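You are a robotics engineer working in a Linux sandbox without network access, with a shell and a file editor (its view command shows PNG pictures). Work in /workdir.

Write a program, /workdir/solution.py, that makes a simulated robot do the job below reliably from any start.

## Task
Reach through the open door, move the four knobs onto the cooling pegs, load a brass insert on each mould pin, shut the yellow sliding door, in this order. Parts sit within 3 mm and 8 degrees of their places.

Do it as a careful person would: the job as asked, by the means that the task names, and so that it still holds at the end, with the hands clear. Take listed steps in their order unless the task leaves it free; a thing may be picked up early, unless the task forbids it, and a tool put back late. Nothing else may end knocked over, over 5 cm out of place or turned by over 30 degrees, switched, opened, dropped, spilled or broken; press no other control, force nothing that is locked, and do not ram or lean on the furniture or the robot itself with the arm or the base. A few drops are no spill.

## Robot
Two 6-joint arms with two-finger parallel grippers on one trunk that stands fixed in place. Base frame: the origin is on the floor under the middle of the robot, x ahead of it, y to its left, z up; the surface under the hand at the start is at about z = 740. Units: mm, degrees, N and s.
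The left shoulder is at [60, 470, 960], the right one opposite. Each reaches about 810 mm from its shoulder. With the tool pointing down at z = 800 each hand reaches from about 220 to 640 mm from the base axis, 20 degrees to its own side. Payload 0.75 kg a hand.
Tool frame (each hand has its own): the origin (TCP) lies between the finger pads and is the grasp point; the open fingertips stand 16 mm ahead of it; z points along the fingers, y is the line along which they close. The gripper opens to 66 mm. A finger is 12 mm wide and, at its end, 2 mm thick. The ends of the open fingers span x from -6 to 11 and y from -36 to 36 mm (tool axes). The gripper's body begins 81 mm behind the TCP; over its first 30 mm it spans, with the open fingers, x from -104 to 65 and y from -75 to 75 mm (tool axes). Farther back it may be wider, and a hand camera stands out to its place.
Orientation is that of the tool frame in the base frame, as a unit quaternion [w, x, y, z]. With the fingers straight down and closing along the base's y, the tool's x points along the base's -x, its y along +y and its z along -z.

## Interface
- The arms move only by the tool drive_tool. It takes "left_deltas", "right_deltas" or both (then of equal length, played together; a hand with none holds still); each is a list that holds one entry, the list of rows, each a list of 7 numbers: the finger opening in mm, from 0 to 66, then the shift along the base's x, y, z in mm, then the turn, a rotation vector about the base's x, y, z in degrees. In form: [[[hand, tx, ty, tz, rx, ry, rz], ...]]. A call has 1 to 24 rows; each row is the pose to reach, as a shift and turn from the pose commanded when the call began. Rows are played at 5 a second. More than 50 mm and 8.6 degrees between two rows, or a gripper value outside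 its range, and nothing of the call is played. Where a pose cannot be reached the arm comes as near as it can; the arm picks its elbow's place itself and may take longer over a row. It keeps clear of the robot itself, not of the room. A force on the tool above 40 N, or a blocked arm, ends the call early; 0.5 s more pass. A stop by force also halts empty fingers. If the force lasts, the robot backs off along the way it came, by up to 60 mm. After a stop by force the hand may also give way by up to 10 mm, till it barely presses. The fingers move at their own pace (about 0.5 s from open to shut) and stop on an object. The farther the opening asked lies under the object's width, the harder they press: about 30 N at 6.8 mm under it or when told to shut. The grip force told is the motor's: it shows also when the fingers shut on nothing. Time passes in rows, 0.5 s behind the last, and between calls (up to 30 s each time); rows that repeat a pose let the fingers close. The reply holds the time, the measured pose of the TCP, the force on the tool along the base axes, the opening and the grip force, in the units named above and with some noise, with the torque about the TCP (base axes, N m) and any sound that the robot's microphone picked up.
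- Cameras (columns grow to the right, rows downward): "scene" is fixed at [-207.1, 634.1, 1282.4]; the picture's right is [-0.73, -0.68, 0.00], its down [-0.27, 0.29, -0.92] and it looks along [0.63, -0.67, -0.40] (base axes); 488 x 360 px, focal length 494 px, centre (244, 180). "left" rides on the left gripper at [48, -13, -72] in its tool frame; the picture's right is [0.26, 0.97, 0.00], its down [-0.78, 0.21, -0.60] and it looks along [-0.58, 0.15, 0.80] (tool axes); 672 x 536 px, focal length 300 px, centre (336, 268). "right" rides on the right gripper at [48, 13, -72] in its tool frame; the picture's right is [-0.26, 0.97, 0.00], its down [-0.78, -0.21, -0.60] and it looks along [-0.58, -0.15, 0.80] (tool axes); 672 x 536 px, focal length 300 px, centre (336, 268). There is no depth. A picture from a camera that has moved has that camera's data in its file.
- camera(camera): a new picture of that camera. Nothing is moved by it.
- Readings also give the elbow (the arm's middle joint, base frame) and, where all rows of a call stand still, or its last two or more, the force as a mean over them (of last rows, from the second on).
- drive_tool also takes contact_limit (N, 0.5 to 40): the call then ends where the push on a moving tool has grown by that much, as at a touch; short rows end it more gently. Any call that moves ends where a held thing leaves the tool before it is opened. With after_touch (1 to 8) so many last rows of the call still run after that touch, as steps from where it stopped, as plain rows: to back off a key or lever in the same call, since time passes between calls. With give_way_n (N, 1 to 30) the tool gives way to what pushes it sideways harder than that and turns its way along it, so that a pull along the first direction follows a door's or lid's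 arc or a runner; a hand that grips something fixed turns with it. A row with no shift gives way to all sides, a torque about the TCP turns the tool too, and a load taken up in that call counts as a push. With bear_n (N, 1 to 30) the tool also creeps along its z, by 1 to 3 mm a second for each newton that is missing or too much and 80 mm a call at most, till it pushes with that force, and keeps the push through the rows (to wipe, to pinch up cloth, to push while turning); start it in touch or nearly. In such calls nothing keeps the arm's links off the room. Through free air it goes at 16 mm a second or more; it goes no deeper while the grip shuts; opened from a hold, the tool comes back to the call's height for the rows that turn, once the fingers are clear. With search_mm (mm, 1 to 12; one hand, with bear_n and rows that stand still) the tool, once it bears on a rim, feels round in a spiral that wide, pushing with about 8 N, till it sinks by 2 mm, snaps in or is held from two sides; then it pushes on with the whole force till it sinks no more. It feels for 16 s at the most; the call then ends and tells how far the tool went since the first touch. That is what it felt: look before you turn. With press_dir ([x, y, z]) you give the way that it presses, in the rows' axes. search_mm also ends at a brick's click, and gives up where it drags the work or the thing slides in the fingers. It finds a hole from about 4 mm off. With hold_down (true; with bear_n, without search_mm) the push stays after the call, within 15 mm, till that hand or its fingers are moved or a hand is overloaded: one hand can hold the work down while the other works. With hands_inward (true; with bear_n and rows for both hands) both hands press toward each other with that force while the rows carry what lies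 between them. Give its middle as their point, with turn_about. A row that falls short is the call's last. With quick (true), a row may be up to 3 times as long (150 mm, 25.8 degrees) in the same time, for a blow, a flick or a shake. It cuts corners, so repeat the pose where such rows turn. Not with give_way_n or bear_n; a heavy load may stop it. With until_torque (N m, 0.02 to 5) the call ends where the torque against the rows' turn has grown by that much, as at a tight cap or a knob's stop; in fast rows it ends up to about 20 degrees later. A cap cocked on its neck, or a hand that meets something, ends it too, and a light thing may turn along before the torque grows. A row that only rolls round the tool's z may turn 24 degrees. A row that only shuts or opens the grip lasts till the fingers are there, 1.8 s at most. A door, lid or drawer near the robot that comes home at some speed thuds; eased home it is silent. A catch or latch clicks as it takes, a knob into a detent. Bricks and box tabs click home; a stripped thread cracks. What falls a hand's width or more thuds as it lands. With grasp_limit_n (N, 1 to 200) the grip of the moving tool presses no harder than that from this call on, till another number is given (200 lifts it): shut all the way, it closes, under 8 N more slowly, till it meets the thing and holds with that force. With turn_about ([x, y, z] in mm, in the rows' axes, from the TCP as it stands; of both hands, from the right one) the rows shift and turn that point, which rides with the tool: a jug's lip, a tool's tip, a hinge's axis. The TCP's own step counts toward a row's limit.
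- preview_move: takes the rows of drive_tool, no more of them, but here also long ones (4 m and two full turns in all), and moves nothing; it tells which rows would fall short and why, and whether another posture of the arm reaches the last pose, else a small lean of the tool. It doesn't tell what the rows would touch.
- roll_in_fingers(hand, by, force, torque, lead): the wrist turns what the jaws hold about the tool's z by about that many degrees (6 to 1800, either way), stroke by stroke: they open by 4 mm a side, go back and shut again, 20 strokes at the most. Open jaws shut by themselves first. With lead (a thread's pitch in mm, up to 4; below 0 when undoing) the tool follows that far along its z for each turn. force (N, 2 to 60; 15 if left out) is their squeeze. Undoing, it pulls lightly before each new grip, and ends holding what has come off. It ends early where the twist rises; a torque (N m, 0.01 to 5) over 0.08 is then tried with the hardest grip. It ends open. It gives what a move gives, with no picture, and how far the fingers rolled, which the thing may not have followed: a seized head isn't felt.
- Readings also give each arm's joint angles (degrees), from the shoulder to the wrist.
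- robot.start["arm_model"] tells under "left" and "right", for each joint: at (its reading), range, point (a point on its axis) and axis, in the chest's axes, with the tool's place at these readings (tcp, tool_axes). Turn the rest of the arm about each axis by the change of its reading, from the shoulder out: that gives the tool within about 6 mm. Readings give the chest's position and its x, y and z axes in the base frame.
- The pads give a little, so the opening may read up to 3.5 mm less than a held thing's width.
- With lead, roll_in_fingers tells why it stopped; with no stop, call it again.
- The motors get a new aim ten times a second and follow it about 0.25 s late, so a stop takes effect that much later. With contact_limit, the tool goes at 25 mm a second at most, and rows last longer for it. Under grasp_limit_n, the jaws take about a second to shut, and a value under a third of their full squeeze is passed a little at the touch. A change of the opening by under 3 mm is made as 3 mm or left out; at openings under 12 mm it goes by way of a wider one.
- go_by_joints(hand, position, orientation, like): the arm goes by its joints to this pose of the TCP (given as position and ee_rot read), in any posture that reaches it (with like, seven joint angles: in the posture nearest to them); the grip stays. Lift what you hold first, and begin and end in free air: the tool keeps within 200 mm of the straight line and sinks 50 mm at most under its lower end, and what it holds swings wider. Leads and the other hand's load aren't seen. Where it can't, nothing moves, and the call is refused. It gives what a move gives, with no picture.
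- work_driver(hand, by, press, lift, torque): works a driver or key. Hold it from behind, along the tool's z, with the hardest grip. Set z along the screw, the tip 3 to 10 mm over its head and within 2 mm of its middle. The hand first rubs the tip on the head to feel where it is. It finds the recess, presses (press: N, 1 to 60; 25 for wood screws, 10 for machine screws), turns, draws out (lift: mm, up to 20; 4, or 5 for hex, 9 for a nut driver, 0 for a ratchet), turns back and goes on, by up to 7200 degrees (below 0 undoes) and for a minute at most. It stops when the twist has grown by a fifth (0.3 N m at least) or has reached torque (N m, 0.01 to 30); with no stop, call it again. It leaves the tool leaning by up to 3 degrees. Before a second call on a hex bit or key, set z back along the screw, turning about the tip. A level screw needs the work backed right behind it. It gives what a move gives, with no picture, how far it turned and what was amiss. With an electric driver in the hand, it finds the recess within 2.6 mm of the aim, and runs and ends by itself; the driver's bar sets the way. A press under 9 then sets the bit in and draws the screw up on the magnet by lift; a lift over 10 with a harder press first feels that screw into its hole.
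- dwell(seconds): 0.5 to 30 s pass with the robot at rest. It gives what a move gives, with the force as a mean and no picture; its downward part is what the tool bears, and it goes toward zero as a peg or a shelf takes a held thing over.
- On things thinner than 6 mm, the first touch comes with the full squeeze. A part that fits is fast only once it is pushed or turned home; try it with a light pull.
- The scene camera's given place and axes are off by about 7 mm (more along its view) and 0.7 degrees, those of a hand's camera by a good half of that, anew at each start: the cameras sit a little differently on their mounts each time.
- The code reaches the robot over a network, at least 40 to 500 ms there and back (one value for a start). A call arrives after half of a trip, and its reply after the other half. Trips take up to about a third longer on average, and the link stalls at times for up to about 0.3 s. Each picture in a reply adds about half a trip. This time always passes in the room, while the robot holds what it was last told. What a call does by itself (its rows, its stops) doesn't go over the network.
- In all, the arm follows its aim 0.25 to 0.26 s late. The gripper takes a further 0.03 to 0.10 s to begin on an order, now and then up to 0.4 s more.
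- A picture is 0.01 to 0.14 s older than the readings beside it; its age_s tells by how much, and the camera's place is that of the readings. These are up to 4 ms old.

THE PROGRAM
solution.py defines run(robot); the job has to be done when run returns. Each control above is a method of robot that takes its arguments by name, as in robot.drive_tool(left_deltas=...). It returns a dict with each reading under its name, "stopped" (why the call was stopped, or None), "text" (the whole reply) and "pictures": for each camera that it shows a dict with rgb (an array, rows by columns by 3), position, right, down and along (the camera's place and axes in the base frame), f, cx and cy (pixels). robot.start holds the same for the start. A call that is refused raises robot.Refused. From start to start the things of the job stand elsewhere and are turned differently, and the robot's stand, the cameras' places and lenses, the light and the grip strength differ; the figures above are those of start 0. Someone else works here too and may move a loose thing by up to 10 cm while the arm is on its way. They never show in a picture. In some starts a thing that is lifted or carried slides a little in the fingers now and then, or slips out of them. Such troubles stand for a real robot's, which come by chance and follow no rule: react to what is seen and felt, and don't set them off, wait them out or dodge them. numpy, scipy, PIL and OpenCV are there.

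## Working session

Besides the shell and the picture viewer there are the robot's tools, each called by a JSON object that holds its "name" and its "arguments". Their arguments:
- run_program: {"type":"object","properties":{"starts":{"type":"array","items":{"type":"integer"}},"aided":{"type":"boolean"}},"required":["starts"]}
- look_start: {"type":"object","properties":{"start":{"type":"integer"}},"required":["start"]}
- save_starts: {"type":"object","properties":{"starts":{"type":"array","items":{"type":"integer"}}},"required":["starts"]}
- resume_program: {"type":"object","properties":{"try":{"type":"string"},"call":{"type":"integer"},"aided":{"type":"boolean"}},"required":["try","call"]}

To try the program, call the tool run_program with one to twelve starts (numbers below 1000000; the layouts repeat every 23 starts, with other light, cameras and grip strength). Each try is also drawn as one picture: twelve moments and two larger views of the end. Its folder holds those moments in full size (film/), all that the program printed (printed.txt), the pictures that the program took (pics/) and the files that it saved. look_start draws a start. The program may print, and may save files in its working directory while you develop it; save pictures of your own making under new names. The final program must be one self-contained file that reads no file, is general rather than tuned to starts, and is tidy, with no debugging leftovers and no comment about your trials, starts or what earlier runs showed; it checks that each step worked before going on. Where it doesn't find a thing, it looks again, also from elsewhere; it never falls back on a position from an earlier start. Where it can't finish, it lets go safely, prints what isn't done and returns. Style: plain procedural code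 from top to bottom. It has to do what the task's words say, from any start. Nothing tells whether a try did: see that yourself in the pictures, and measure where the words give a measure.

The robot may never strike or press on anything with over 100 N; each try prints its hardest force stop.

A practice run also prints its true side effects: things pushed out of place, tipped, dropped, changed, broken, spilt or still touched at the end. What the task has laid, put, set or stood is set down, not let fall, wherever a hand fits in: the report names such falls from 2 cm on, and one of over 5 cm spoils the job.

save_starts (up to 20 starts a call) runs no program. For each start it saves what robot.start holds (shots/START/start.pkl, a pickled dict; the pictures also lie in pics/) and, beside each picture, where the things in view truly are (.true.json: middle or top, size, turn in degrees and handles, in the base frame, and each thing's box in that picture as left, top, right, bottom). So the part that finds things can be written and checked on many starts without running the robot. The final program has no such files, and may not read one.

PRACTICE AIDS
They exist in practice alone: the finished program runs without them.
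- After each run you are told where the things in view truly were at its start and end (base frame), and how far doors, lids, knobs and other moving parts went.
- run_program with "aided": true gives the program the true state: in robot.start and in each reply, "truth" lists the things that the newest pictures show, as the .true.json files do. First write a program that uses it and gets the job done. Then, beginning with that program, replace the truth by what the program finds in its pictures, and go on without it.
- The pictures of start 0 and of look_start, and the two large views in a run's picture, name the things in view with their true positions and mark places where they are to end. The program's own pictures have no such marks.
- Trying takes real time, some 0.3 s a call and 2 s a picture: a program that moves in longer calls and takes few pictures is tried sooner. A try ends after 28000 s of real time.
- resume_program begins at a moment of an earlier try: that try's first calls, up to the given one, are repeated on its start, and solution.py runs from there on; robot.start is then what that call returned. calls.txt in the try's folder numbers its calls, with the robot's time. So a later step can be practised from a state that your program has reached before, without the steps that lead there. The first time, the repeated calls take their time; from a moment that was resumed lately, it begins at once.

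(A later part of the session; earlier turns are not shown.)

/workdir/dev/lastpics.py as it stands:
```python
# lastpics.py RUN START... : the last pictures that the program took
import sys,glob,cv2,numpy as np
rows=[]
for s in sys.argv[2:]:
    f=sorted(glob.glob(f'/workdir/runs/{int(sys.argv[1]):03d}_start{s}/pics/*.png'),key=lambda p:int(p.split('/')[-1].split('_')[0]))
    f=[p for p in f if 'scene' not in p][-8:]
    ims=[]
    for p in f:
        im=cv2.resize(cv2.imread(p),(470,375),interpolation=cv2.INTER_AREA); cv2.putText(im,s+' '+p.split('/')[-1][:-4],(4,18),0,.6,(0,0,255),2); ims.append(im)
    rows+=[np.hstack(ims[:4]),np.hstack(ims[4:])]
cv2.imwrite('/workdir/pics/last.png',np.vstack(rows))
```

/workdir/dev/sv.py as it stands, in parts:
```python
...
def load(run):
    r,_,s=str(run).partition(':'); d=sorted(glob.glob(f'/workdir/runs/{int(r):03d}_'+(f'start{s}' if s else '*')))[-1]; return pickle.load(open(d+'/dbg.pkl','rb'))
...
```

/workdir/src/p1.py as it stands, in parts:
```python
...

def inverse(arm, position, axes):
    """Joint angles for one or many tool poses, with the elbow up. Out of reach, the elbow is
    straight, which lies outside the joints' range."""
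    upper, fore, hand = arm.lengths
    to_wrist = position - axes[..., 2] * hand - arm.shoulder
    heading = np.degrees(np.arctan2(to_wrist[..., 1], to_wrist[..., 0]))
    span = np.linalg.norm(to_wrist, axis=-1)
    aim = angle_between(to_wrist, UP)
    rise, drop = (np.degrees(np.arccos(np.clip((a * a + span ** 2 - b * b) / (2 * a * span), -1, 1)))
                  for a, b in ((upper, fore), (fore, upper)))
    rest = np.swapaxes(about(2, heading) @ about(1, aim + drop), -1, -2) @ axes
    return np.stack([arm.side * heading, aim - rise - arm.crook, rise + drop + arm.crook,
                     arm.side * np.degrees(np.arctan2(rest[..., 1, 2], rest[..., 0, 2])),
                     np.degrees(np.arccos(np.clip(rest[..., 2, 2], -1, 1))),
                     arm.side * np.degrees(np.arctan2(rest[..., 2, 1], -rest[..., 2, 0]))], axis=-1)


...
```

View /workdir/pics/last_a.png

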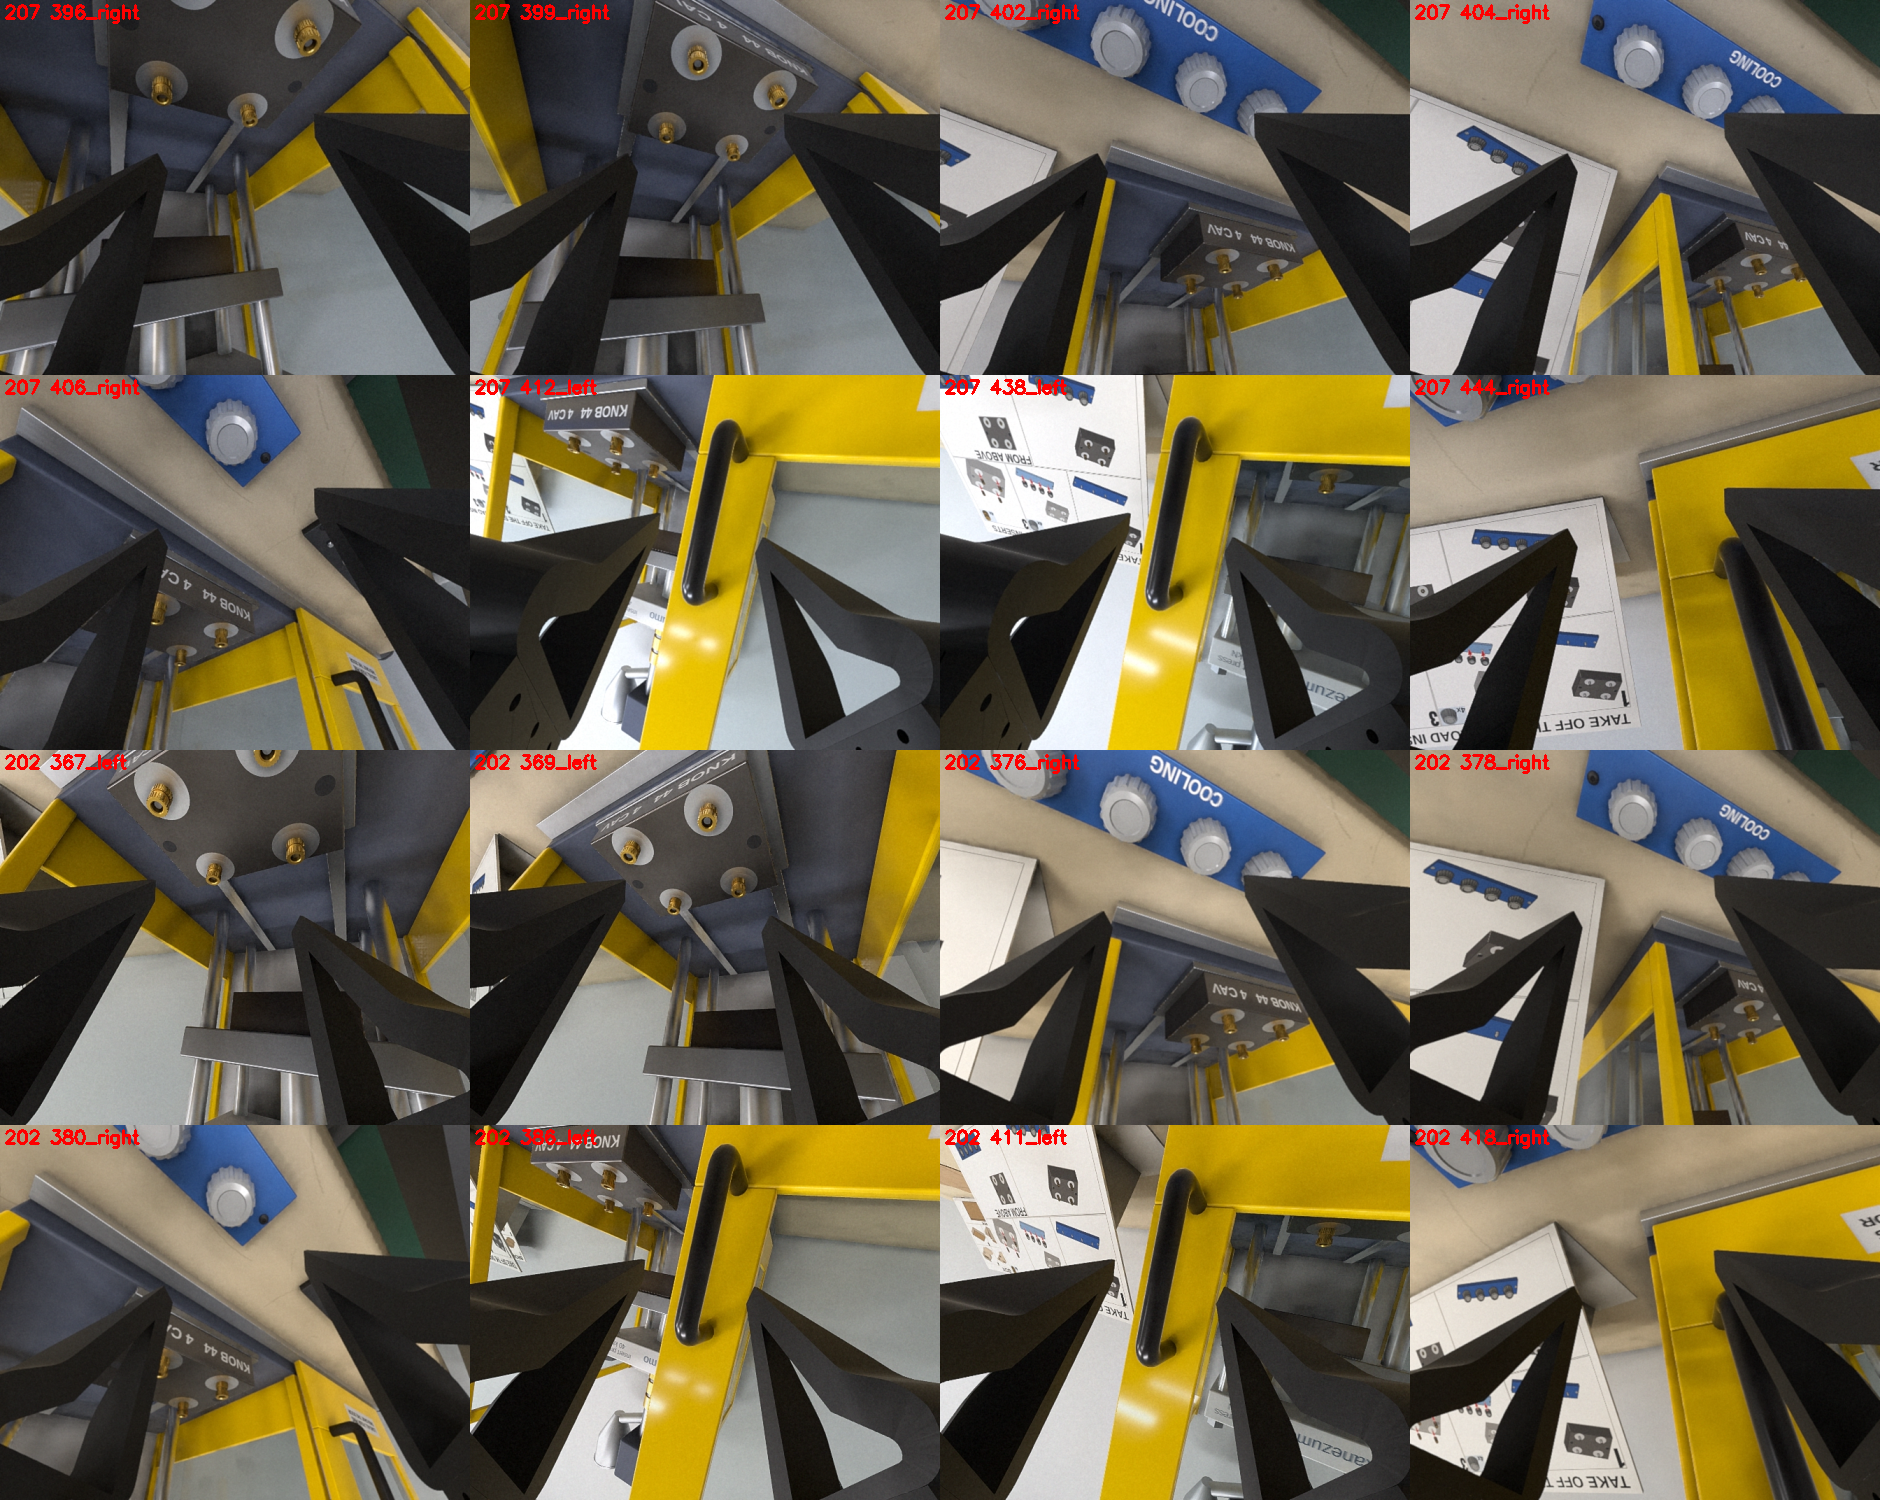

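View /workdir/pics/last_b.png

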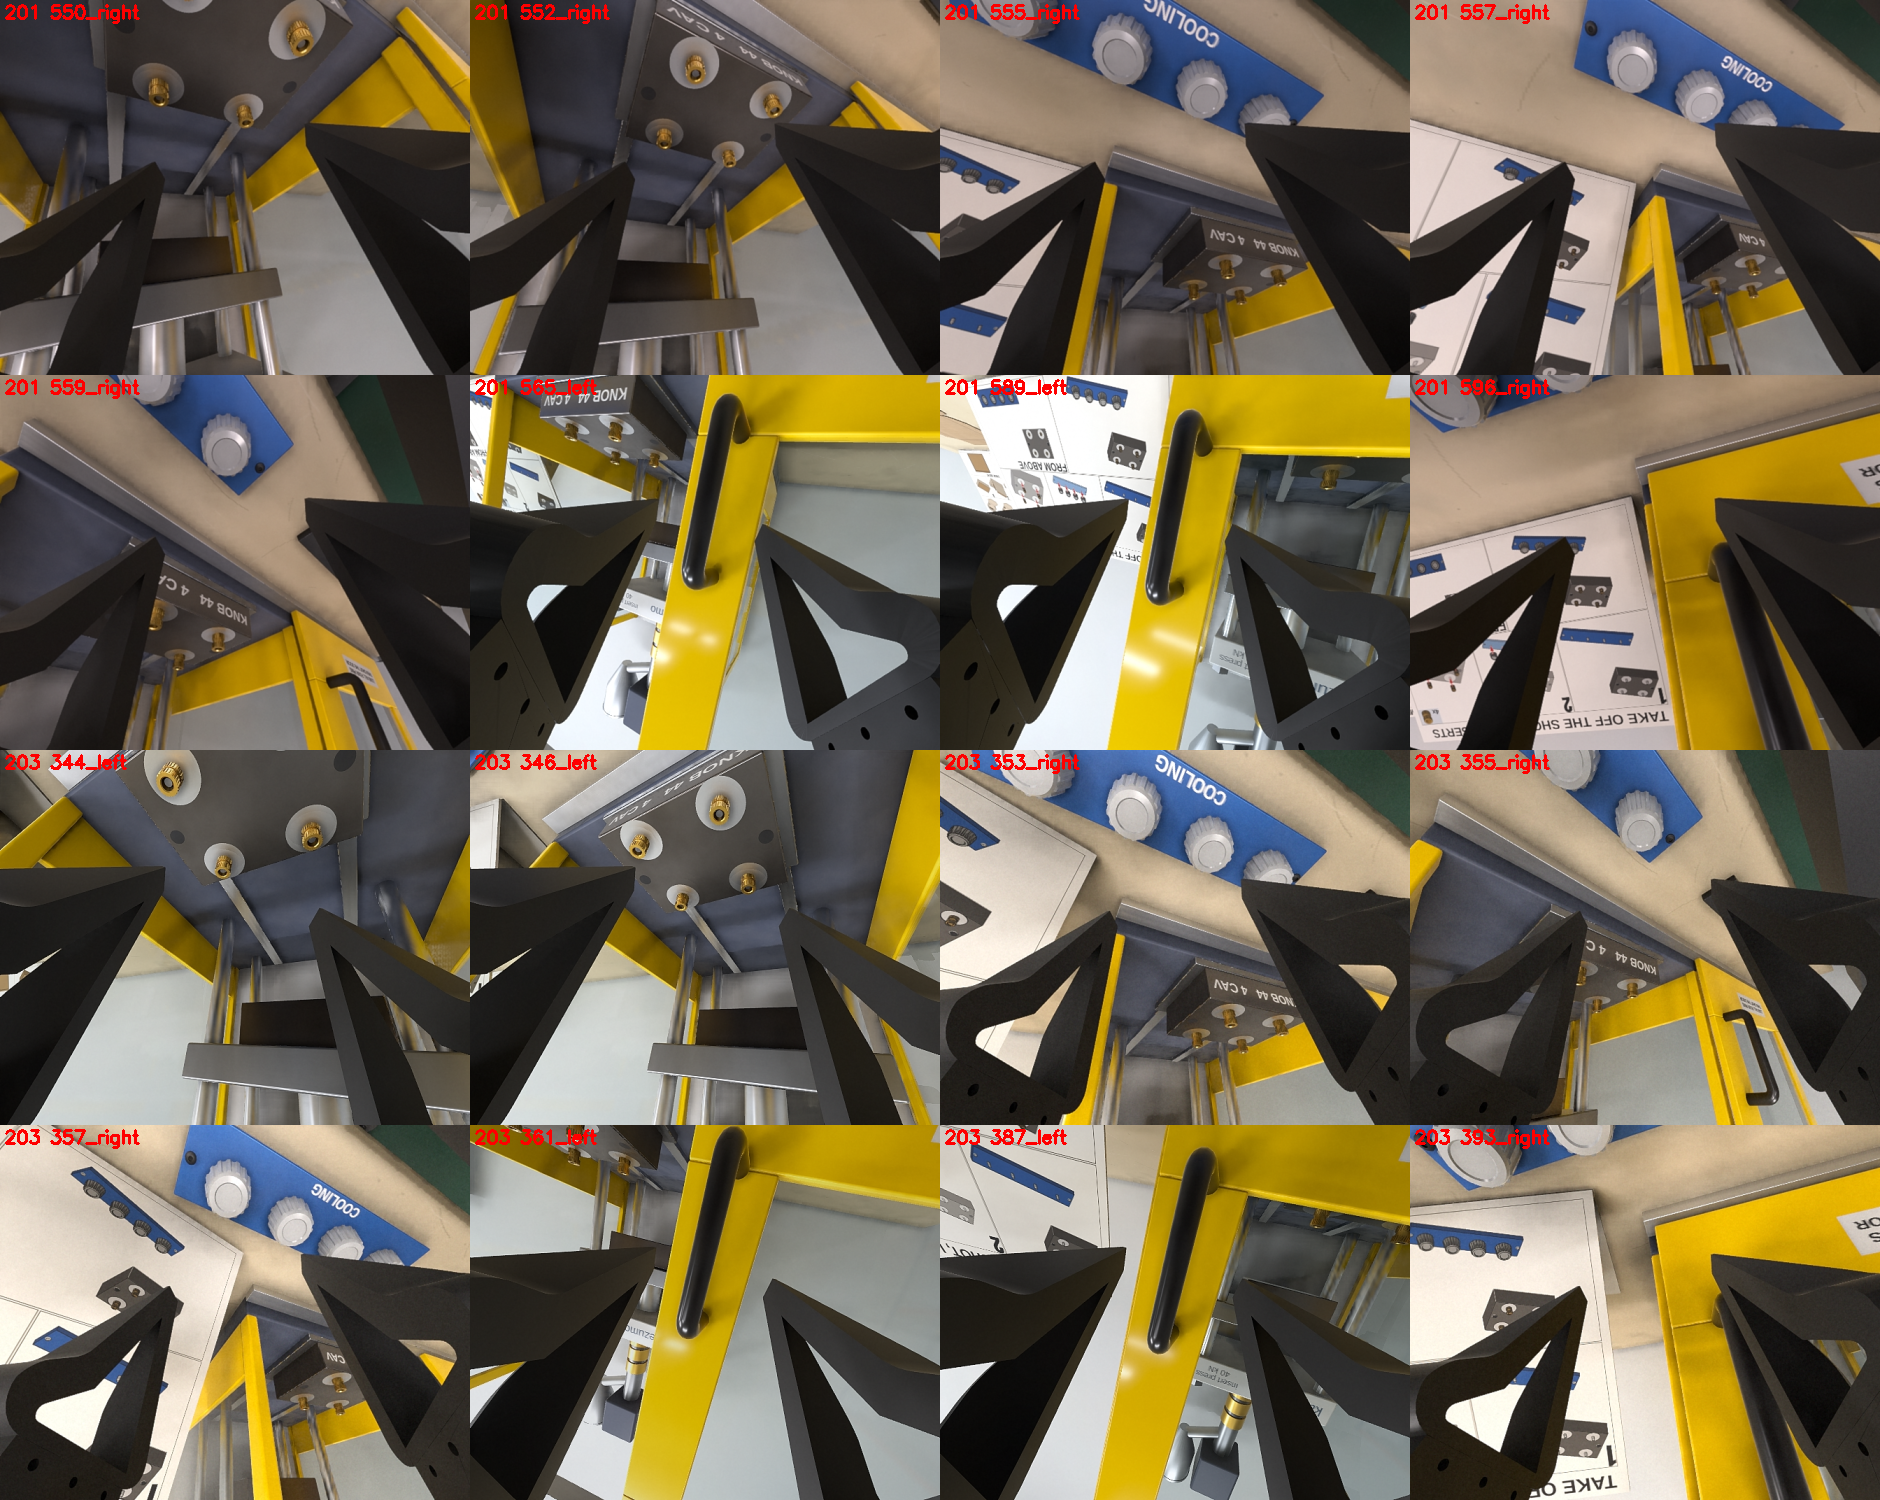

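View /workdir/pics/last_c.png

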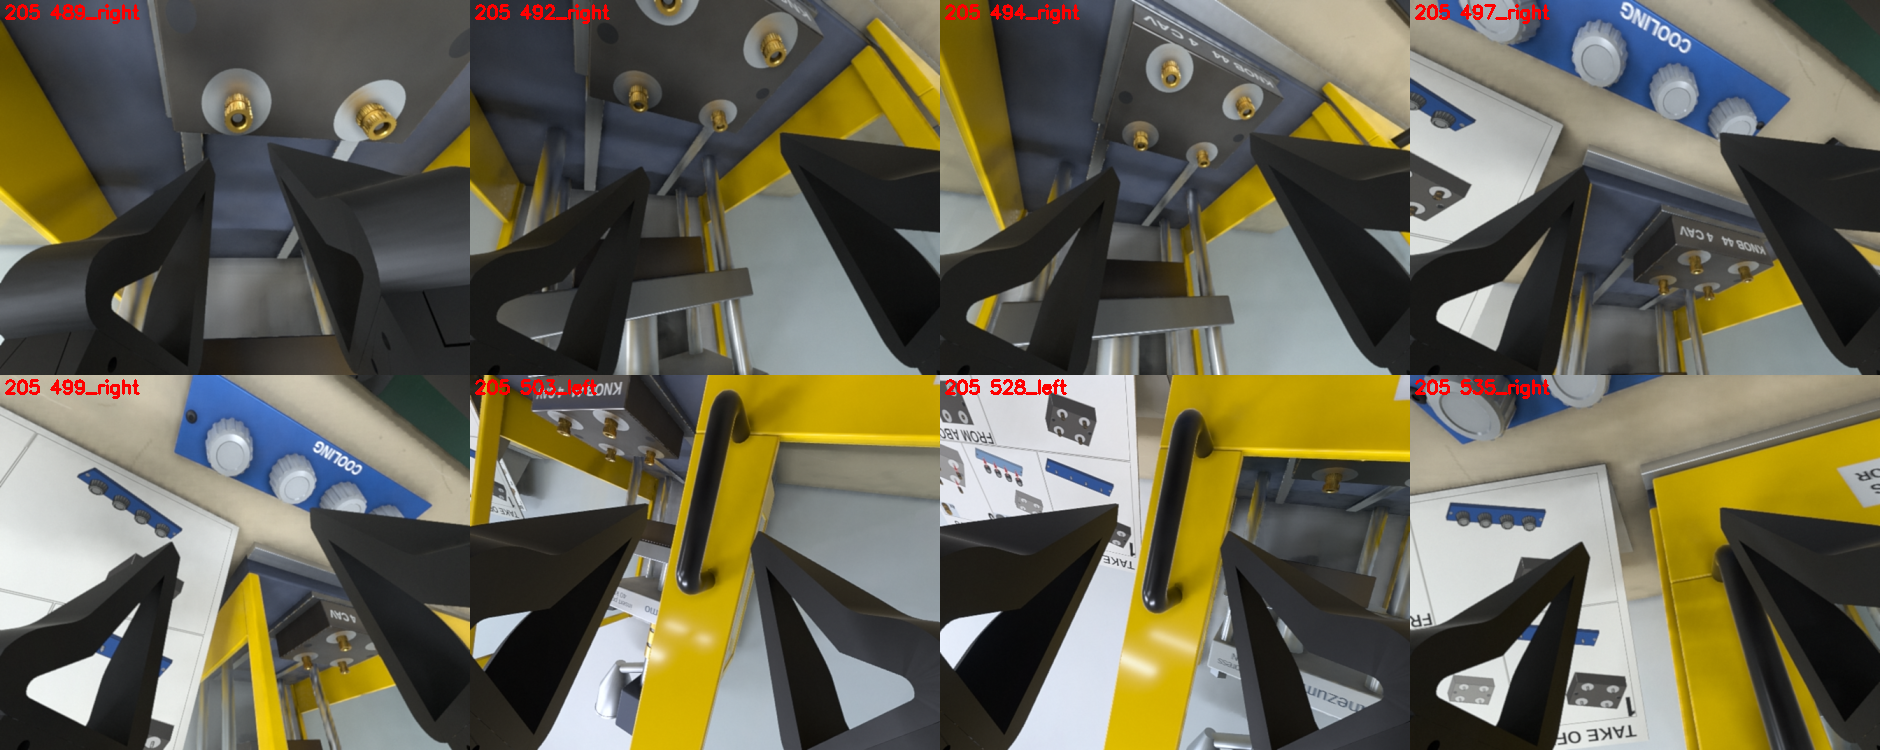

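{"name": "run_program", "arguments": {"starts": [212,213,214,215,216,217,218,219,220,221,222,223]}}

```text
start 212: the program ran to its end; ended at 961 s after 502 calls; force stops 0; side effects: none; picture: runs/038_start212/film.png
truly, at the start (base frame, mm): fluted knob middle [483.0, -67.0, 849.0], turned -90.0 degrees; brass insert middle [310.0, 208.0, 749.0], turned -126.0 degrees; fluted knob middle [483.0, -154.0, 849.0], turned -90.0 degrees; brass insert middle [325.0, -71.0, 749.0], turned 147.0 degrees; fluted knob middle [549.0, -85.0, 849.0], turned -101.0 degrees; brass insert middle [363.0, -13.0, 747.0], turned -90.0 degrees; fluted knob middle [567.0, -154.0, 849.0], turned -90.0 degrees; yellow sliding door middle [444.0, 273.0, 1003.0], slid to 395.0 (shut 0.0, open 395.0)
truly, at the end (base frame, mm): fluted knob middle [332.0, -265.0, 766.0], turned -21.0 degrees; fluted knob middle [332.0, -195.0, 766.0], turned -110.0 degrees; brass insert middle [567.0, -154.0, 844.0], turned 93.0 degrees; fluted knob middle [332.0, -405.0, 766.0], turned -172.0 degrees; fluted knob middle [332.0, -335.0, 766.0], turned -179.0 degrees; brass insert middle [567.0, -67.0, 844.0], turned 38.0 degrees; yellow sliding door middle [444.0, -122.0, 1003.0], slid to -0.0 (shut 0.0, open 395.0); leaflet middle [577.0, -575.0, 873.0], turned -89.0 degrees
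truly, parts that move: yellow sliding door slides from 0 (shut) to 395 (open) mm: 395 at the start, 0 to 395 on the way, -0 at the end
Setback: not all inserts were found.
Done.

start 213: the program ran to its end; ended at 749 s after 367 calls; force stops 0; side effects: none; picture: runs/038_start213/film.png
truly, at the start (base frame, mm): fluted knob middle [458.0, 14.0, 849.0], turned -97.0 degrees; brass insert middle [355.0, 304.0, 749.0], turned 125.0 degrees; fluted knob middle [433.0, -54.0, 849.0], turned -90.0 degrees; brass insert middle [327.0, 183.0, 749.0], turned 99.0 degrees; fluted knob middle [517.0, 33.0, 849.0], turned -90.0 degrees; brass insert middle [348.0, 149.0, 749.0], turned 170.0 degrees; fluted knob middle [517.0, -54.0, 849.0], turned -90.0 degrees; brass insert middle [346.0, 59.0, 749.0], turned -19.0 degrees; yellow sliding door middle [394.0, 373.0, 1003.0], slid to 395.0 (shut 0.0, open 395.0); leaflet middle [477.0, -488.0, 873.0], turned -101.0 degrees
truly, at the end (base frame, mm): fluted knob middle [282.0, -95.0, 766.0], turned -117.0 degrees; brass insert middle [517.0, -54.0, 844.0], turned -17.0 degrees; fluted knob middle [282.0, -235.0, 766.0], turned 178.0 degrees; brass insert middle [517.0, 34.0, 844.0], turned 37.0 degrees; fluted knob middle [282.0, -165.0, 766.0], turned -149.0 degrees; fluted knob middle [282.0, -305.0, 766.0], turned -170.0 degrees; yellow sliding door middle [394.0, -22.0, 1003.0], slid to -0.0 (shut 0.0, open 395.0); leaflet middle [477.0, -488.0, 873.0], turned -101.0 degrees
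truly, parts that move: yellow sliding door slides from 0 (shut) to 395 (open) mm: 395 at the start, -0 to 395 on the way, -0 at the end
Setback: the insert does not show where it was.
Done.

start 214: the program ran to its end; ended at 913 s after 498 calls; force stops 0; side effects: none; picture: runs/038_start214/film.png
truly, at the start (base frame, mm): fluted knob middle [451.0, -43.0, 849.0], turned -88.0 degrees; brass insert middle [324.0, 37.0, 749.0], turned 90.0 degrees; fluted knob middle [433.0, -104.0, 849.0], turned -90.0 degrees; fluted knob middle [517.0, -17.0, 849.0], turned -90.0 degrees; brass insert middle [392.0, 111.0, 763.0], turned -8.0 degrees; fluted knob middle [517.0, -104.0, 849.0], turned -90.0 degrees; brass insert middle [340.0, -134.0, 749.0], turned 50.0 degrees; yellow sliding door middle [394.0, 323.0, 1003.0], slid to 395.0 (shut 0.0, open 395.0)
truly, at the end (base frame, mm): fluted knob middle [282.0, -285.0, 766.0], turned 131.0 degrees; brass insert middle [517.0, -104.0, 844.0], turned 105.0 degrees; fluted knob middle [282.0, -145.0, 766.0], turned -49.0 degrees; brass insert middle [517.0, -17.0, 844.0], turned -92.0 degrees; fluted knob middle [282.0, -355.0, 766.0], turned -171.0 degrees; brass insert middle [433.0, -16.0, 844.0], turned -49.0 degrees; fluted knob middle [282.0, -215.0, 766.0], turned -160.0 degrees; yellow sliding door middle [394.0, -72.0, 1003.0], slid to -0.0 (shut 0.0, open 395.0); leaflet middle [485.0, -544.0, 873.0], turned -92.0 degrees
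truly, parts that move: yellow sliding door slides from 0 (shut) to 395 (open) mm: 395 at the start, -0 to 395 on the way, -0 at the end
Setback: not all inserts were found.
Setback: the insert does not show where it was.
Done.

start 215: the program ran to its end; ended at 740 s after 347 calls; force stops 0; side effects: none; picture: runs/038_start215/film.png
truly, at the start (base frame, mm): fluted knob middle [452.0, 8.0, 849.0], turned -89.0 degrees; brass insert middle [316.0, 250.0, 749.0], turned -131.0 degrees; fluted knob middle [433.0, -54.0, 849.0], turned -90.0 degrees; brass insert middle [359.0, 152.0, 749.0], turned 37.0 degrees; fluted knob middle [517.0, 33.0, 849.0], turned -90.0 degrees; brass insert middle [335.0, 55.0, 749.0], turned 81.0 degrees; fluted knob middle [517.0, -54.0, 849.0], turned -90.0 degrees; brass insert middle [355.0, 91.0, 749.0], turned 82.0 degrees; yellow sliding door middle [394.0, 373.0, 1003.0], slid to 395.0 (shut 0.0, open 395.0); leaflet middle [434.0, -506.0, 873.0], turned -97.0 degrees
truly, at the end (base frame, mm): fluted knob middle [282.0, -95.0, 766.0], turned -98.0 degrees; fluted knob middle [282.0, -235.0, 766.0], turned -180.0 degrees; fluted knob middle [282.0, -165.0, 766.0], turned -152.0 degrees; brass insert middle [517.0, -54.0, 844.0], turned 51.0 degrees; fluted knob middle [282.0, -305.0, 766.0], turned -160.0 degrees; yellow sliding door middle [394.0, -22.0, 1003.0], slid to -0.0 (shut 0.0, open 395.0); leaflet middle [434.0, -506.0, 873.0], turned -97.0 degrees
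truly, parts that move: yellow sliding door slides from 0 (shut) to 395 (open) mm: 395 at the start, -0 to 395 on the way, -0 at the end
Done.

start 216: the program ran to its end; ended at 695 s after 404 calls; force stops 0; side effects: none; picture: runs/038_start216/film.png
truly, at the start (base frame, mm): fluted knob middle [455.0, 20.0, 849.0], turned -94.0 degrees; brass insert middle [338.0, -73.0, 749.0], turned 47.0 degrees; fluted knob middle [433.0, -54.0, 849.0], turned -90.0 degrees; brass insert middle [261.0, 317.0, 749.0], turned -81.0 degrees; fluted knob middle [517.0, 33.0, 849.0], turned -90.0 degrees; brass insert middle [375.0, -23.0, 749.0], turned -56.0 degrees; fluted knob middle [517.0, -54.0, 849.0], turned -90.0 degrees; brass insert middle [394.0, -120.0, 763.0], turned -116.0 degrees; yellow sliding door middle [394.0, 373.0, 1003.0], slid to 395.0 (shut 0.0, open 395.0)
truly, at the end (base frame, mm): fluted knob middle [282.0, -95.0, 766.0], turned -98.0 degrees; brass insert middle [517.0, -54.0, 844.0], turned 42.0 degrees; fluted knob middle [282.0, -235.0, 766.0], turned 179.0 degrees; fluted knob middle [282.0, -165.0, 766.0], turned -140.0 degrees; fluted knob middle [282.0, -305.0, 766.0], turned -172.0 degrees; yellow sliding door middle [394.0, -22.0, 1003.0], slid to -0.0 (shut 0.0, open 395.0); leaflet middle [559.0, -486.0, 873.0], turned -77.0 degrees
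truly, parts that move: yellow sliding door slides from 0 (shut) to 395 (open) mm: 395 at the start, -0 to 395 on the way, -0 at the end
Setback: the knob slipped out of the fingers.
Setback: the insert does not show where it was.
Done.

start 217: the program ran to its end; ended at 948 s after 534 calls; force stops 0; side effects: none; picture: runs/038_start217/film.png
truly, at the start (base frame, mm): fluted knob middle [433.0, -17.0, 849.0], turned -90.0 degrees; fluted knob middle [433.0, -104.0, 849.0], turned -90.0 degrees; fluted knob middle [517.0, -17.0, 849.0], turned -90.0 degrees; brass insert middle [341.0, -119.0, 749.0], turned -131.0 degrees; fluted knob middle [495.0, -78.0, 849.0], turned -97.0 degrees; brass insert middle [281.0, -63.0, 749.0], turned -117.0 degrees; yellow sliding door middle [394.0, 323.0, 1003.0], slid to 395.0 (shut 0.0, open 395.0)
truly, at the end (base frame, mm): fluted knob middle [282.0, -215.0, 766.0], turned -168.0 degrees; brass insert middle [517.0, -16.0, 844.0], turned 60.0 degrees; fluted knob middle [282.0, -145.0, 766.0], turned -46.0 degrees; fluted knob middle [282.0, -355.0, 766.0], turned -160.0 degrees; fluted knob middle [282.0, -285.0, 766.0], turned 132.0 degrees; yellow sliding door middle [394.0, -72.0, 1003.0], slid to 0.0 (shut 0.0, open 395.0); leaflet middle [541.0, -524.0, 873.0], turned -76.0 degrees
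truly, parts that move: yellow sliding door slides from 0 (shut) to 395 (open) mm: 395 at the start, 0 to 395 on the way, 0 at the end
Setback: not all inserts were found.
Done.

start 218: the program ran to its end; ended at 710 s after 366 calls; force stops 0; side effects: none; picture: runs/038_start218/film.png
truly, at the start (base frame, mm): fluted knob middle [433.0, 133.0, 849.0], turned -90.0 degrees; brass insert middle [340.0, 396.0, 749.0], turned 155.0 degrees; fluted knob middle [449.0, 67.0, 849.0], turned -84.0 degrees; brass insert middle [324.0, 37.0, 749.0], turned -91.0 degrees; fluted knob middle [517.0, 133.0, 849.0], turned -90.0 degrees; brass insert middle [366.0, 243.0, 749.0], turned 150.0 degrees; fluted knob middle [517.0, 46.0, 849.0], turned -90.0 degrees; brass insert middle [261.0, 417.0, 749.0], turned -17.0 degrees; yellow sliding door middle [394.0, 473.0, 1003.0], slid to 395.0 (shut 0.0, open 395.0); leaflet middle [540.0, -381.0, 873.0], turned -83.0 degrees
truly, at the end (base frame, mm): fluted knob middle [282.0, 5.0, 766.0], turned -100.0 degrees; brass insert middle [433.0, 47.0, 844.0], turned 143.0 degrees; fluted knob middle [282.0, -205.0, 766.0], turned -157.0 degrees; brass insert middle [433.0, 134.0, 844.0], turned -130.0 degrees; fluted knob middle [282.0, -65.0, 766.0], turned -120.0 degrees; brass insert middle [517.0, 47.0, 844.0], turned 115.0 degrees; fluted knob middle [282.0, -135.0, 766.0], turned -117.0 degrees; brass insert middle [517.0, 134.0, 844.0], turned 144.0 degrees; yellow sliding door middle [394.0, 78.0, 1003.0], slid to -0.0 (shut 0.0, open 395.0); leaflet middle [540.0, -381.0, 873.0], turned -83.0 degrees; sample cap middle [335.0, -690.0, 753.0], turned -90.0 degrees
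truly, parts that move: yellow sliding door slides from 0 (shut) to 395 (open) mm: 395 at the start, -0 to 395 on the way, -0 at the end
Done.

start 219: the program ran to its end; ended at 1407 s after 638 calls; force stops 0; side effects: none; picture: runs/038_start219/film.png
truly, at the start (base frame, mm): fluted knob middle [433.0, 33.0, 849.0], turned -90.0 degrees; brass insert middle [350.0, 40.0, 749.0], turned -42.0 degrees; fluted knob middle [433.0, -54.0, 849.0], turned -90.0 degrees; brass insert middle [352.0, 160.0, 747.0], turned 90.0 degrees; fluted knob middle [493.0, 13.0, 849.0], turned -86.0 degrees; brass insert middle [287.0, -34.0, 749.0], turned -139.0 degrees; fluted knob middle [517.0, -54.0, 849.0], turned -90.0 degrees; brass insert middle [322.0, 100.0, 749.0], turned -77.0 degrees; yellow sliding door middle [394.0, 373.0, 1003.0], slid to 395.0 (shut 0.0, open 395.0)
truly, at the end (base frame, mm): fluted knob middle [282.0, -95.0, 766.0], turned -111.0 degrees; brass insert middle [517.0, -54.0, 844.0], turned -115.0 degrees; fluted knob middle [282.0, -165.0, 766.0], turned -151.0 degrees; fluted knob middle [282.0, -235.0, 766.0], turned 152.0 degrees; brass insert middle [433.0, -54.0, 844.0], turned 179.0 degrees; fluted knob middle [282.0, -305.0, 766.0], turned -161.0 degrees; yellow sliding door middle [394.0, -22.0, 1003.0], slid to -0.0 (shut 0.0, open 395.0); leaflet middle [488.0, -478.0, 873.0], turned -88.0 degrees
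truly, parts that move: yellow sliding door slides from 0 (shut) to 395 (open) mm: 395 at the start, -0 to 395 on the way, -0 at the end
Setback: the insert does not show where it was.
Setback: not all inserts were found.
Setback: not all inserts were found.
Setback: the insert lies otherwise than it seemed.
Done.

start 220: the program ran to its end; ended at 691 s after 395 calls; force stops 0; side effects: none; picture: runs/038_start220/film.png
truly, at the start (base frame, mm): fluted knob middle [433.0, 33.0, 849.0], turned -90.0 degrees; brass insert middle [351.0, 301.0, 749.0], turned 162.0 degrees; fluted knob middle [459.0, -35.0, 849.0], turned -89.0 degrees; brass insert middle [277.0, 24.0, 749.0], turned -177.0 degrees; fluted knob middle [517.0, 33.0, 849.0], turned -90.0 degrees; brass insert middle [280.0, 304.0, 749.0], turned 149.0 degrees; fluted knob middle [517.0, -54.0, 849.0], turned -90.0 degrees; brass insert middle [321.0, 117.0, 749.0], turned 16.0 degrees; yellow sliding door middle [394.0, 373.0, 1003.0], slid to 395.0 (shut 0.0, open 395.0); leaflet middle [396.0, -501.0, 873.0], turned -103.0 degrees
truly, at the end (base frame, mm): fluted knob middle [282.0, -95.0, 766.0], turned -110.0 degrees; fluted knob middle [282.0, -235.0, 766.0], turned -169.0 degrees; fluted knob middle [282.0, -165.0, 766.0], turned -140.0 degrees; fluted knob middle [282.0, -305.0, 766.0], turned -160.0 degrees; brass insert middle [517.0, -54.0, 844.0], turned 27.0 degrees; yellow sliding door middle [394.0, -22.0, 1003.0], slid to -0.0 (shut 0.0, open 395.0); leaflet middle [396.0, -501.0, 873.0], turned -103.0 degrees
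truly, parts that move: yellow sliding door slides from 0 (shut) to 395 (open) mm: 395 at the start, -0 to 395 on the way, -0 at the end
Setback: the knob has turned in the fingers.
Done.

start 221: the program ran to its end; ended at 662 s after 366 calls; force stops 0; side effects: none; picture: runs/038_start221/film.png
truly, at the start (base frame, mm): fluted knob middle [433.0, 83.0, 849.0], turned -90.0 degrees; brass insert middle [361.0, 145.0, 749.0], turned -174.0 degrees; fluted knob middle [433.0, -4.0, 849.0], turned -90.0 degrees; brass insert middle [368.0, 347.0, 749.0], turned -179.0 degrees; fluted knob middle [493.0, 74.0, 849.0], turned -96.0 degrees; brass insert middle [272.0, 79.0, 749.0], turned -38.0 degrees; fluted knob middle [517.0, -4.0, 849.0], turned -90.0 degrees; brass insert middle [331.0, 24.0, 749.0], turned 134.0 degrees; yellow sliding door middle [394.0, 423.0, 1003.0], slid to 395.0 (shut 0.0, open 395.0); leaflet middle [510.0, -425.0, 873.0], turned -87.0 degrees
truly, at the end (base frame, mm): fluted knob middle [282.0, -45.0, 766.0], turned -109.0 degrees; fluted knob middle [282.0, -185.0, 766.0], turned -161.0 degrees; brass insert middle [517.0, -4.0, 844.0], turned 121.0 degrees; fluted knob middle [282.0, -115.0, 766.0], turned -146.0 degrees; brass insert middle [433.0, -4.0, 844.0], turned -65.0 degrees; fluted knob middle [282.0, -255.0, 766.0], turned -156.0 degrees; brass insert middle [517.0, 84.0, 844.0], turned 171.0 degrees; yellow sliding door middle [394.0, 28.0, 1003.0], slid to -0.0 (shut 0.0, open 395.0); leaflet middle [510.0, -425.0, 873.0], turned -87.0 degrees; sample cap middle [335.0, -740.0, 753.0], turned -90.0 degrees
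truly, parts that move: yellow sliding door slides from 0 (shut) to 395 (open) mm: 395 at the start, -0 to 395 on the way, -0 at the end
Done.

start 222: the program ran to its end; ended at 659 s after 378 calls; force stops 0; side effects: none; picture: runs/038_start222/film.png
truly, at the start (base frame, mm): fluted knob middle [455.0, 9.0, 849.0], turned -86.0 degrees; brass insert middle [325.0, 82.0, 749.0], turned 23.0 degrees; fluted knob middle [433.0, -54.0, 849.0], turned -90.0 degrees; brass insert middle [396.0, 2.0, 763.0], turned 56.0 degrees; fluted knob middle [517.0, 33.0, 849.0], turned -90.0 degrees; brass insert middle [320.0, 296.0, 749.0], turned -127.0 degrees; fluted knob middle [517.0, -54.0, 849.0], turned -90.0 degrees; brass insert middle [349.0, -78.0, 749.0], turned 84.0 degrees; yellow sliding door middle [394.0, 373.0, 1003.0], slid to 395.0 (shut 0.0, open 395.0); leaflet middle [493.0, -462.0, 873.0], turned -82.0 degrees
truly, at the end (base frame, mm): fluted knob middle [282.0, -95.0, 766.0], turned -106.0 degrees; fluted knob middle [282.0, -165.0, 766.0], turned -91.0 degrees; brass insert middle [517.0, -54.0, 844.0], turned 86.0 degrees; fluted knob middle [282.0, -235.0, 766.0], turned 149.0 degrees; brass insert middle [517.0, 34.0, 844.0], turned 173.0 degrees; fluted knob middle [282.0, -305.0, 766.0], turned -171.0 degrees; brass insert middle [433.0, -54.0, 844.0], turned 74.0 degrees; yellow sliding door middle [394.0, -22.0, 1003.0], slid to -0.0 (shut 0.0, open 395.0); leaflet middle [493.0, -462.0, 873.0], turned -82.0 degrees
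truly, parts that move: yellow sliding door slides from 0 (shut) to 395 (open) mm: 395 at the start, -0 to 395 on the way, -0 at the end
Done.

start 223: the program ran to its end; ended at 656 s after 378 calls; force stops 0; side effects: none; picture: runs/038_start223/film.png
truly, at the start (base frame, mm): fluted knob middle [456.0, -39.0, 849.0], turned -82.0 degrees; fluted knob middle [433.0, -104.0, 849.0], turned -90.0 degrees; brass insert middle [313.0, 257.0, 749.0], turned -23.0 degrees; fluted knob middle [517.0, -17.0, 849.0], turned -90.0 degrees; brass insert middle [367.0, 96.0, 749.0], turned 130.0 degrees; fluted knob middle [517.0, -104.0, 849.0], turned -90.0 degrees; brass insert middle [266.0, 260.0, 749.0], turned -12.0 degrees; yellow sliding door middle [394.0, 323.0, 1003.0], slid to 395.0 (shut 0.0, open 395.0)
truly, at the end (base frame, mm): fluted knob middle [282.0, -215.0, 766.0], turned -123.0 degrees; brass insert middle [517.0, -104.0, 844.0], turned -165.0 degrees; fluted knob middle [282.0, -145.0, 766.0], turned -71.0 degrees; fluted knob middle [282.0, -355.0, 766.0], turned -171.0 degrees; brass insert middle [433.0, -103.0, 844.0], turned 60.0 degrees; fluted knob middle [282.0, -285.0, 766.0], turned 179.0 degrees; yellow sliding door middle [394.0, -72.0, 1003.0], slid to -0.0 (shut 0.0, open 395.0); leaflet middle [617.0, -517.0, 873.0], turned -93.0 degrees
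truly, parts that move: yellow sliding door slides from 0 (shut) to 395 (open) mm: 395 at the start, -0 to 395 on the way, -0 at the end
Done.
```

```bash
cd /workdir; cat runs/038_start212/pics/$(ls runs/038_start212/pics | grep json | tail -1) | head -40; cat > dev/mouldpics.py <<'E'
# mouldpics.py RUN START:X:Y ... : of the program's last pictures, the one that shows the mould best, cropped
import sys,glob,json,cv2,numpy as np
ims=[]
for a in sys.argv[2:]:
    s,x,y=a.split(':'); c=np.array([float(x),float(y),844.])
    f=sorted(glob.glob(f'/workdir/runs/{int(sys.argv[1]):03d}_start{s}/pics/*.png'),key=lambda p:int(p.split('/')[-1].split('_')[0]))
    best=None
    for p in [p for p in f if 'scene' not in p][-9:]:
        j=json.load(open(p[:-4]+'.json')); R=np.array([j[k] for k in ('right','down','along')]); P=c+np.array([(a,b,0) for a in (42,-42) for b in (44,-44)])
        q=(P-j['position'])@R.T; px=q[:,:2]/q[:,2:]*j['f']+[j['cx'],j['cy']]
        if (q[:,2]>0).all() and px.min()>25 and px[:,0].max()<650 and px[:,1].max()<510:
            d=q[:,2].mean()
            if best is None or d<best[0]: best=(d,p,px.mean(0))
    d,p,m=best; im=cv2.imread(p); x0=int(np.clip(m[0]-190,0,672-380)); y0=int(np.clip(m[1]-150,0,536-300))
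    im=im[y0:y0+300,x0:x0+380].copy(); cv2.putText(im,s+' '+p.split('/')[-1][:-4]+' of '+f[-1].split('/')[-1][:3],(4,292),0,.6,(0,0,255),2); ims.append(im)
while len(ims)%4: ims.append(np.zeros_like(ims[0]))
cv2.imwrite('/workdir/pics/mould.png',np.vstack([np.hstack(ims[k:k+4]) for k in range(0,len(ims),4)]))
E
python3 dev/mouldpics.py 38 212:525:-110 213:475:-10 214:475:-60 215:475:-10 216:475:-10 217:475:-60 218:475:90 219:475:-10 220:475:-10 221:475:40 222:475:-10 223:475:-60
```

```text
{"position": [276.7, -299.9, 923.3], "right": [0.1153, 0.991, 0.0685], "down": [0.3773, -0.1074, 0.9198], "along": [0.9188, -0.0803, -0.3864], "f": 300.1, "cx": 336.0, "cy": 268.0, "age_s": 0.028}
```

View /workdir/pics/mould.png

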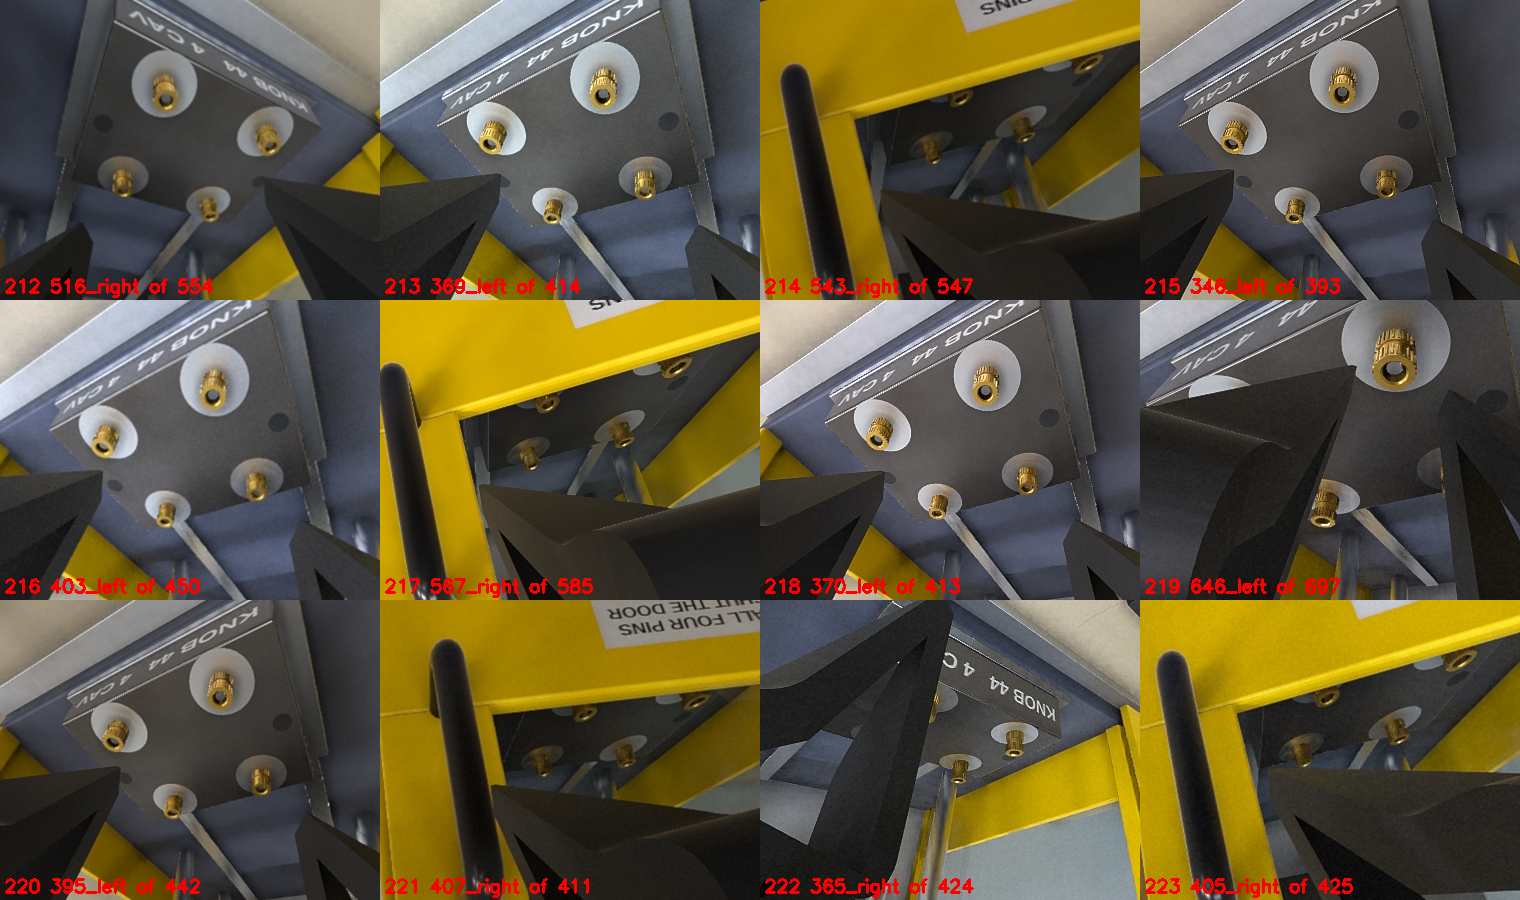

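```bash
cd /workdir; python3 dev/lastpics.py 38 219 222; ls runs/038_start219/pics | grep png | tr '\n' ' '
```

```text
000_left.png 000_right.png 000_scene.png 006_left.png 007_right.png 013_left.png 019_left.png 024_left.png 028_left.png 030_left.png 048_left.png 052_left.png 061_right.png 069_right.png 074_right.png 078_right.png 080_right.png 093_right.png 097_right.png 102_right.png 109_right.png 113_right.png 118_right.png 121_right.png 132_right.png 135_right.png 141_right.png 147_right.png 151_right.png 156_right.png 159_right.png 170_right.png 173_right.png 178_right.png 180_right.png 182_right.png 186_right.png 193_right.png 198_right.png 201_right.png 203_right.png 216_right.png 219_right.png 224_right.png 227_right.png 230_right.png 232_right.png 235_right.png 240_right.png 244_right.png 249_right.png 251_right.png 272_right.png 275_right.png 282_left.png 287_left.png 292_left.png 295_left.png 297_left.png 312_left.png 315_left.png 321_left.png 327_left.png 331_left.png 336_left.png 338_left.png 350_left.png 353_left.png 357_left.png 359_left.png 361_left.png 363_left.png 372_right.png 377_left.png 385_right.png 388_right.png 393_left.png 397_left.png 401_right.png 405_left.png 411_right.png 413_right.png 417_right.png 420_right.png 425_left.png 428_left.png 433_right.png 438_right.png 446_left.png 452_left.png 469_left.png 475_right.png 481_left.png 484_left.png 486_left.png 488_left.png 492_left.png 495_left.png 497_left.png 501_left.png 508_right.png 513_left.png 517_right.png 522_left.png 526_right.png 529_right.png 531_right.png 537_left.png 555_left.png 560_left.png 562_left.png 564_left.png 566_left.png 569_left.png 577_right.png 581_right.png 589_right.png 595_right.png 598_right.png 600_right.png 609_right.png 612_right.png 617_left.png 622_left.png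 626_left.png 629_left.png 631_left.png 643_left.png 646_left.png 653_right.png 655_right.png 658_right.png 660_right.png 662_right.png 667_left.png 691_left.png 697_right.png 
```

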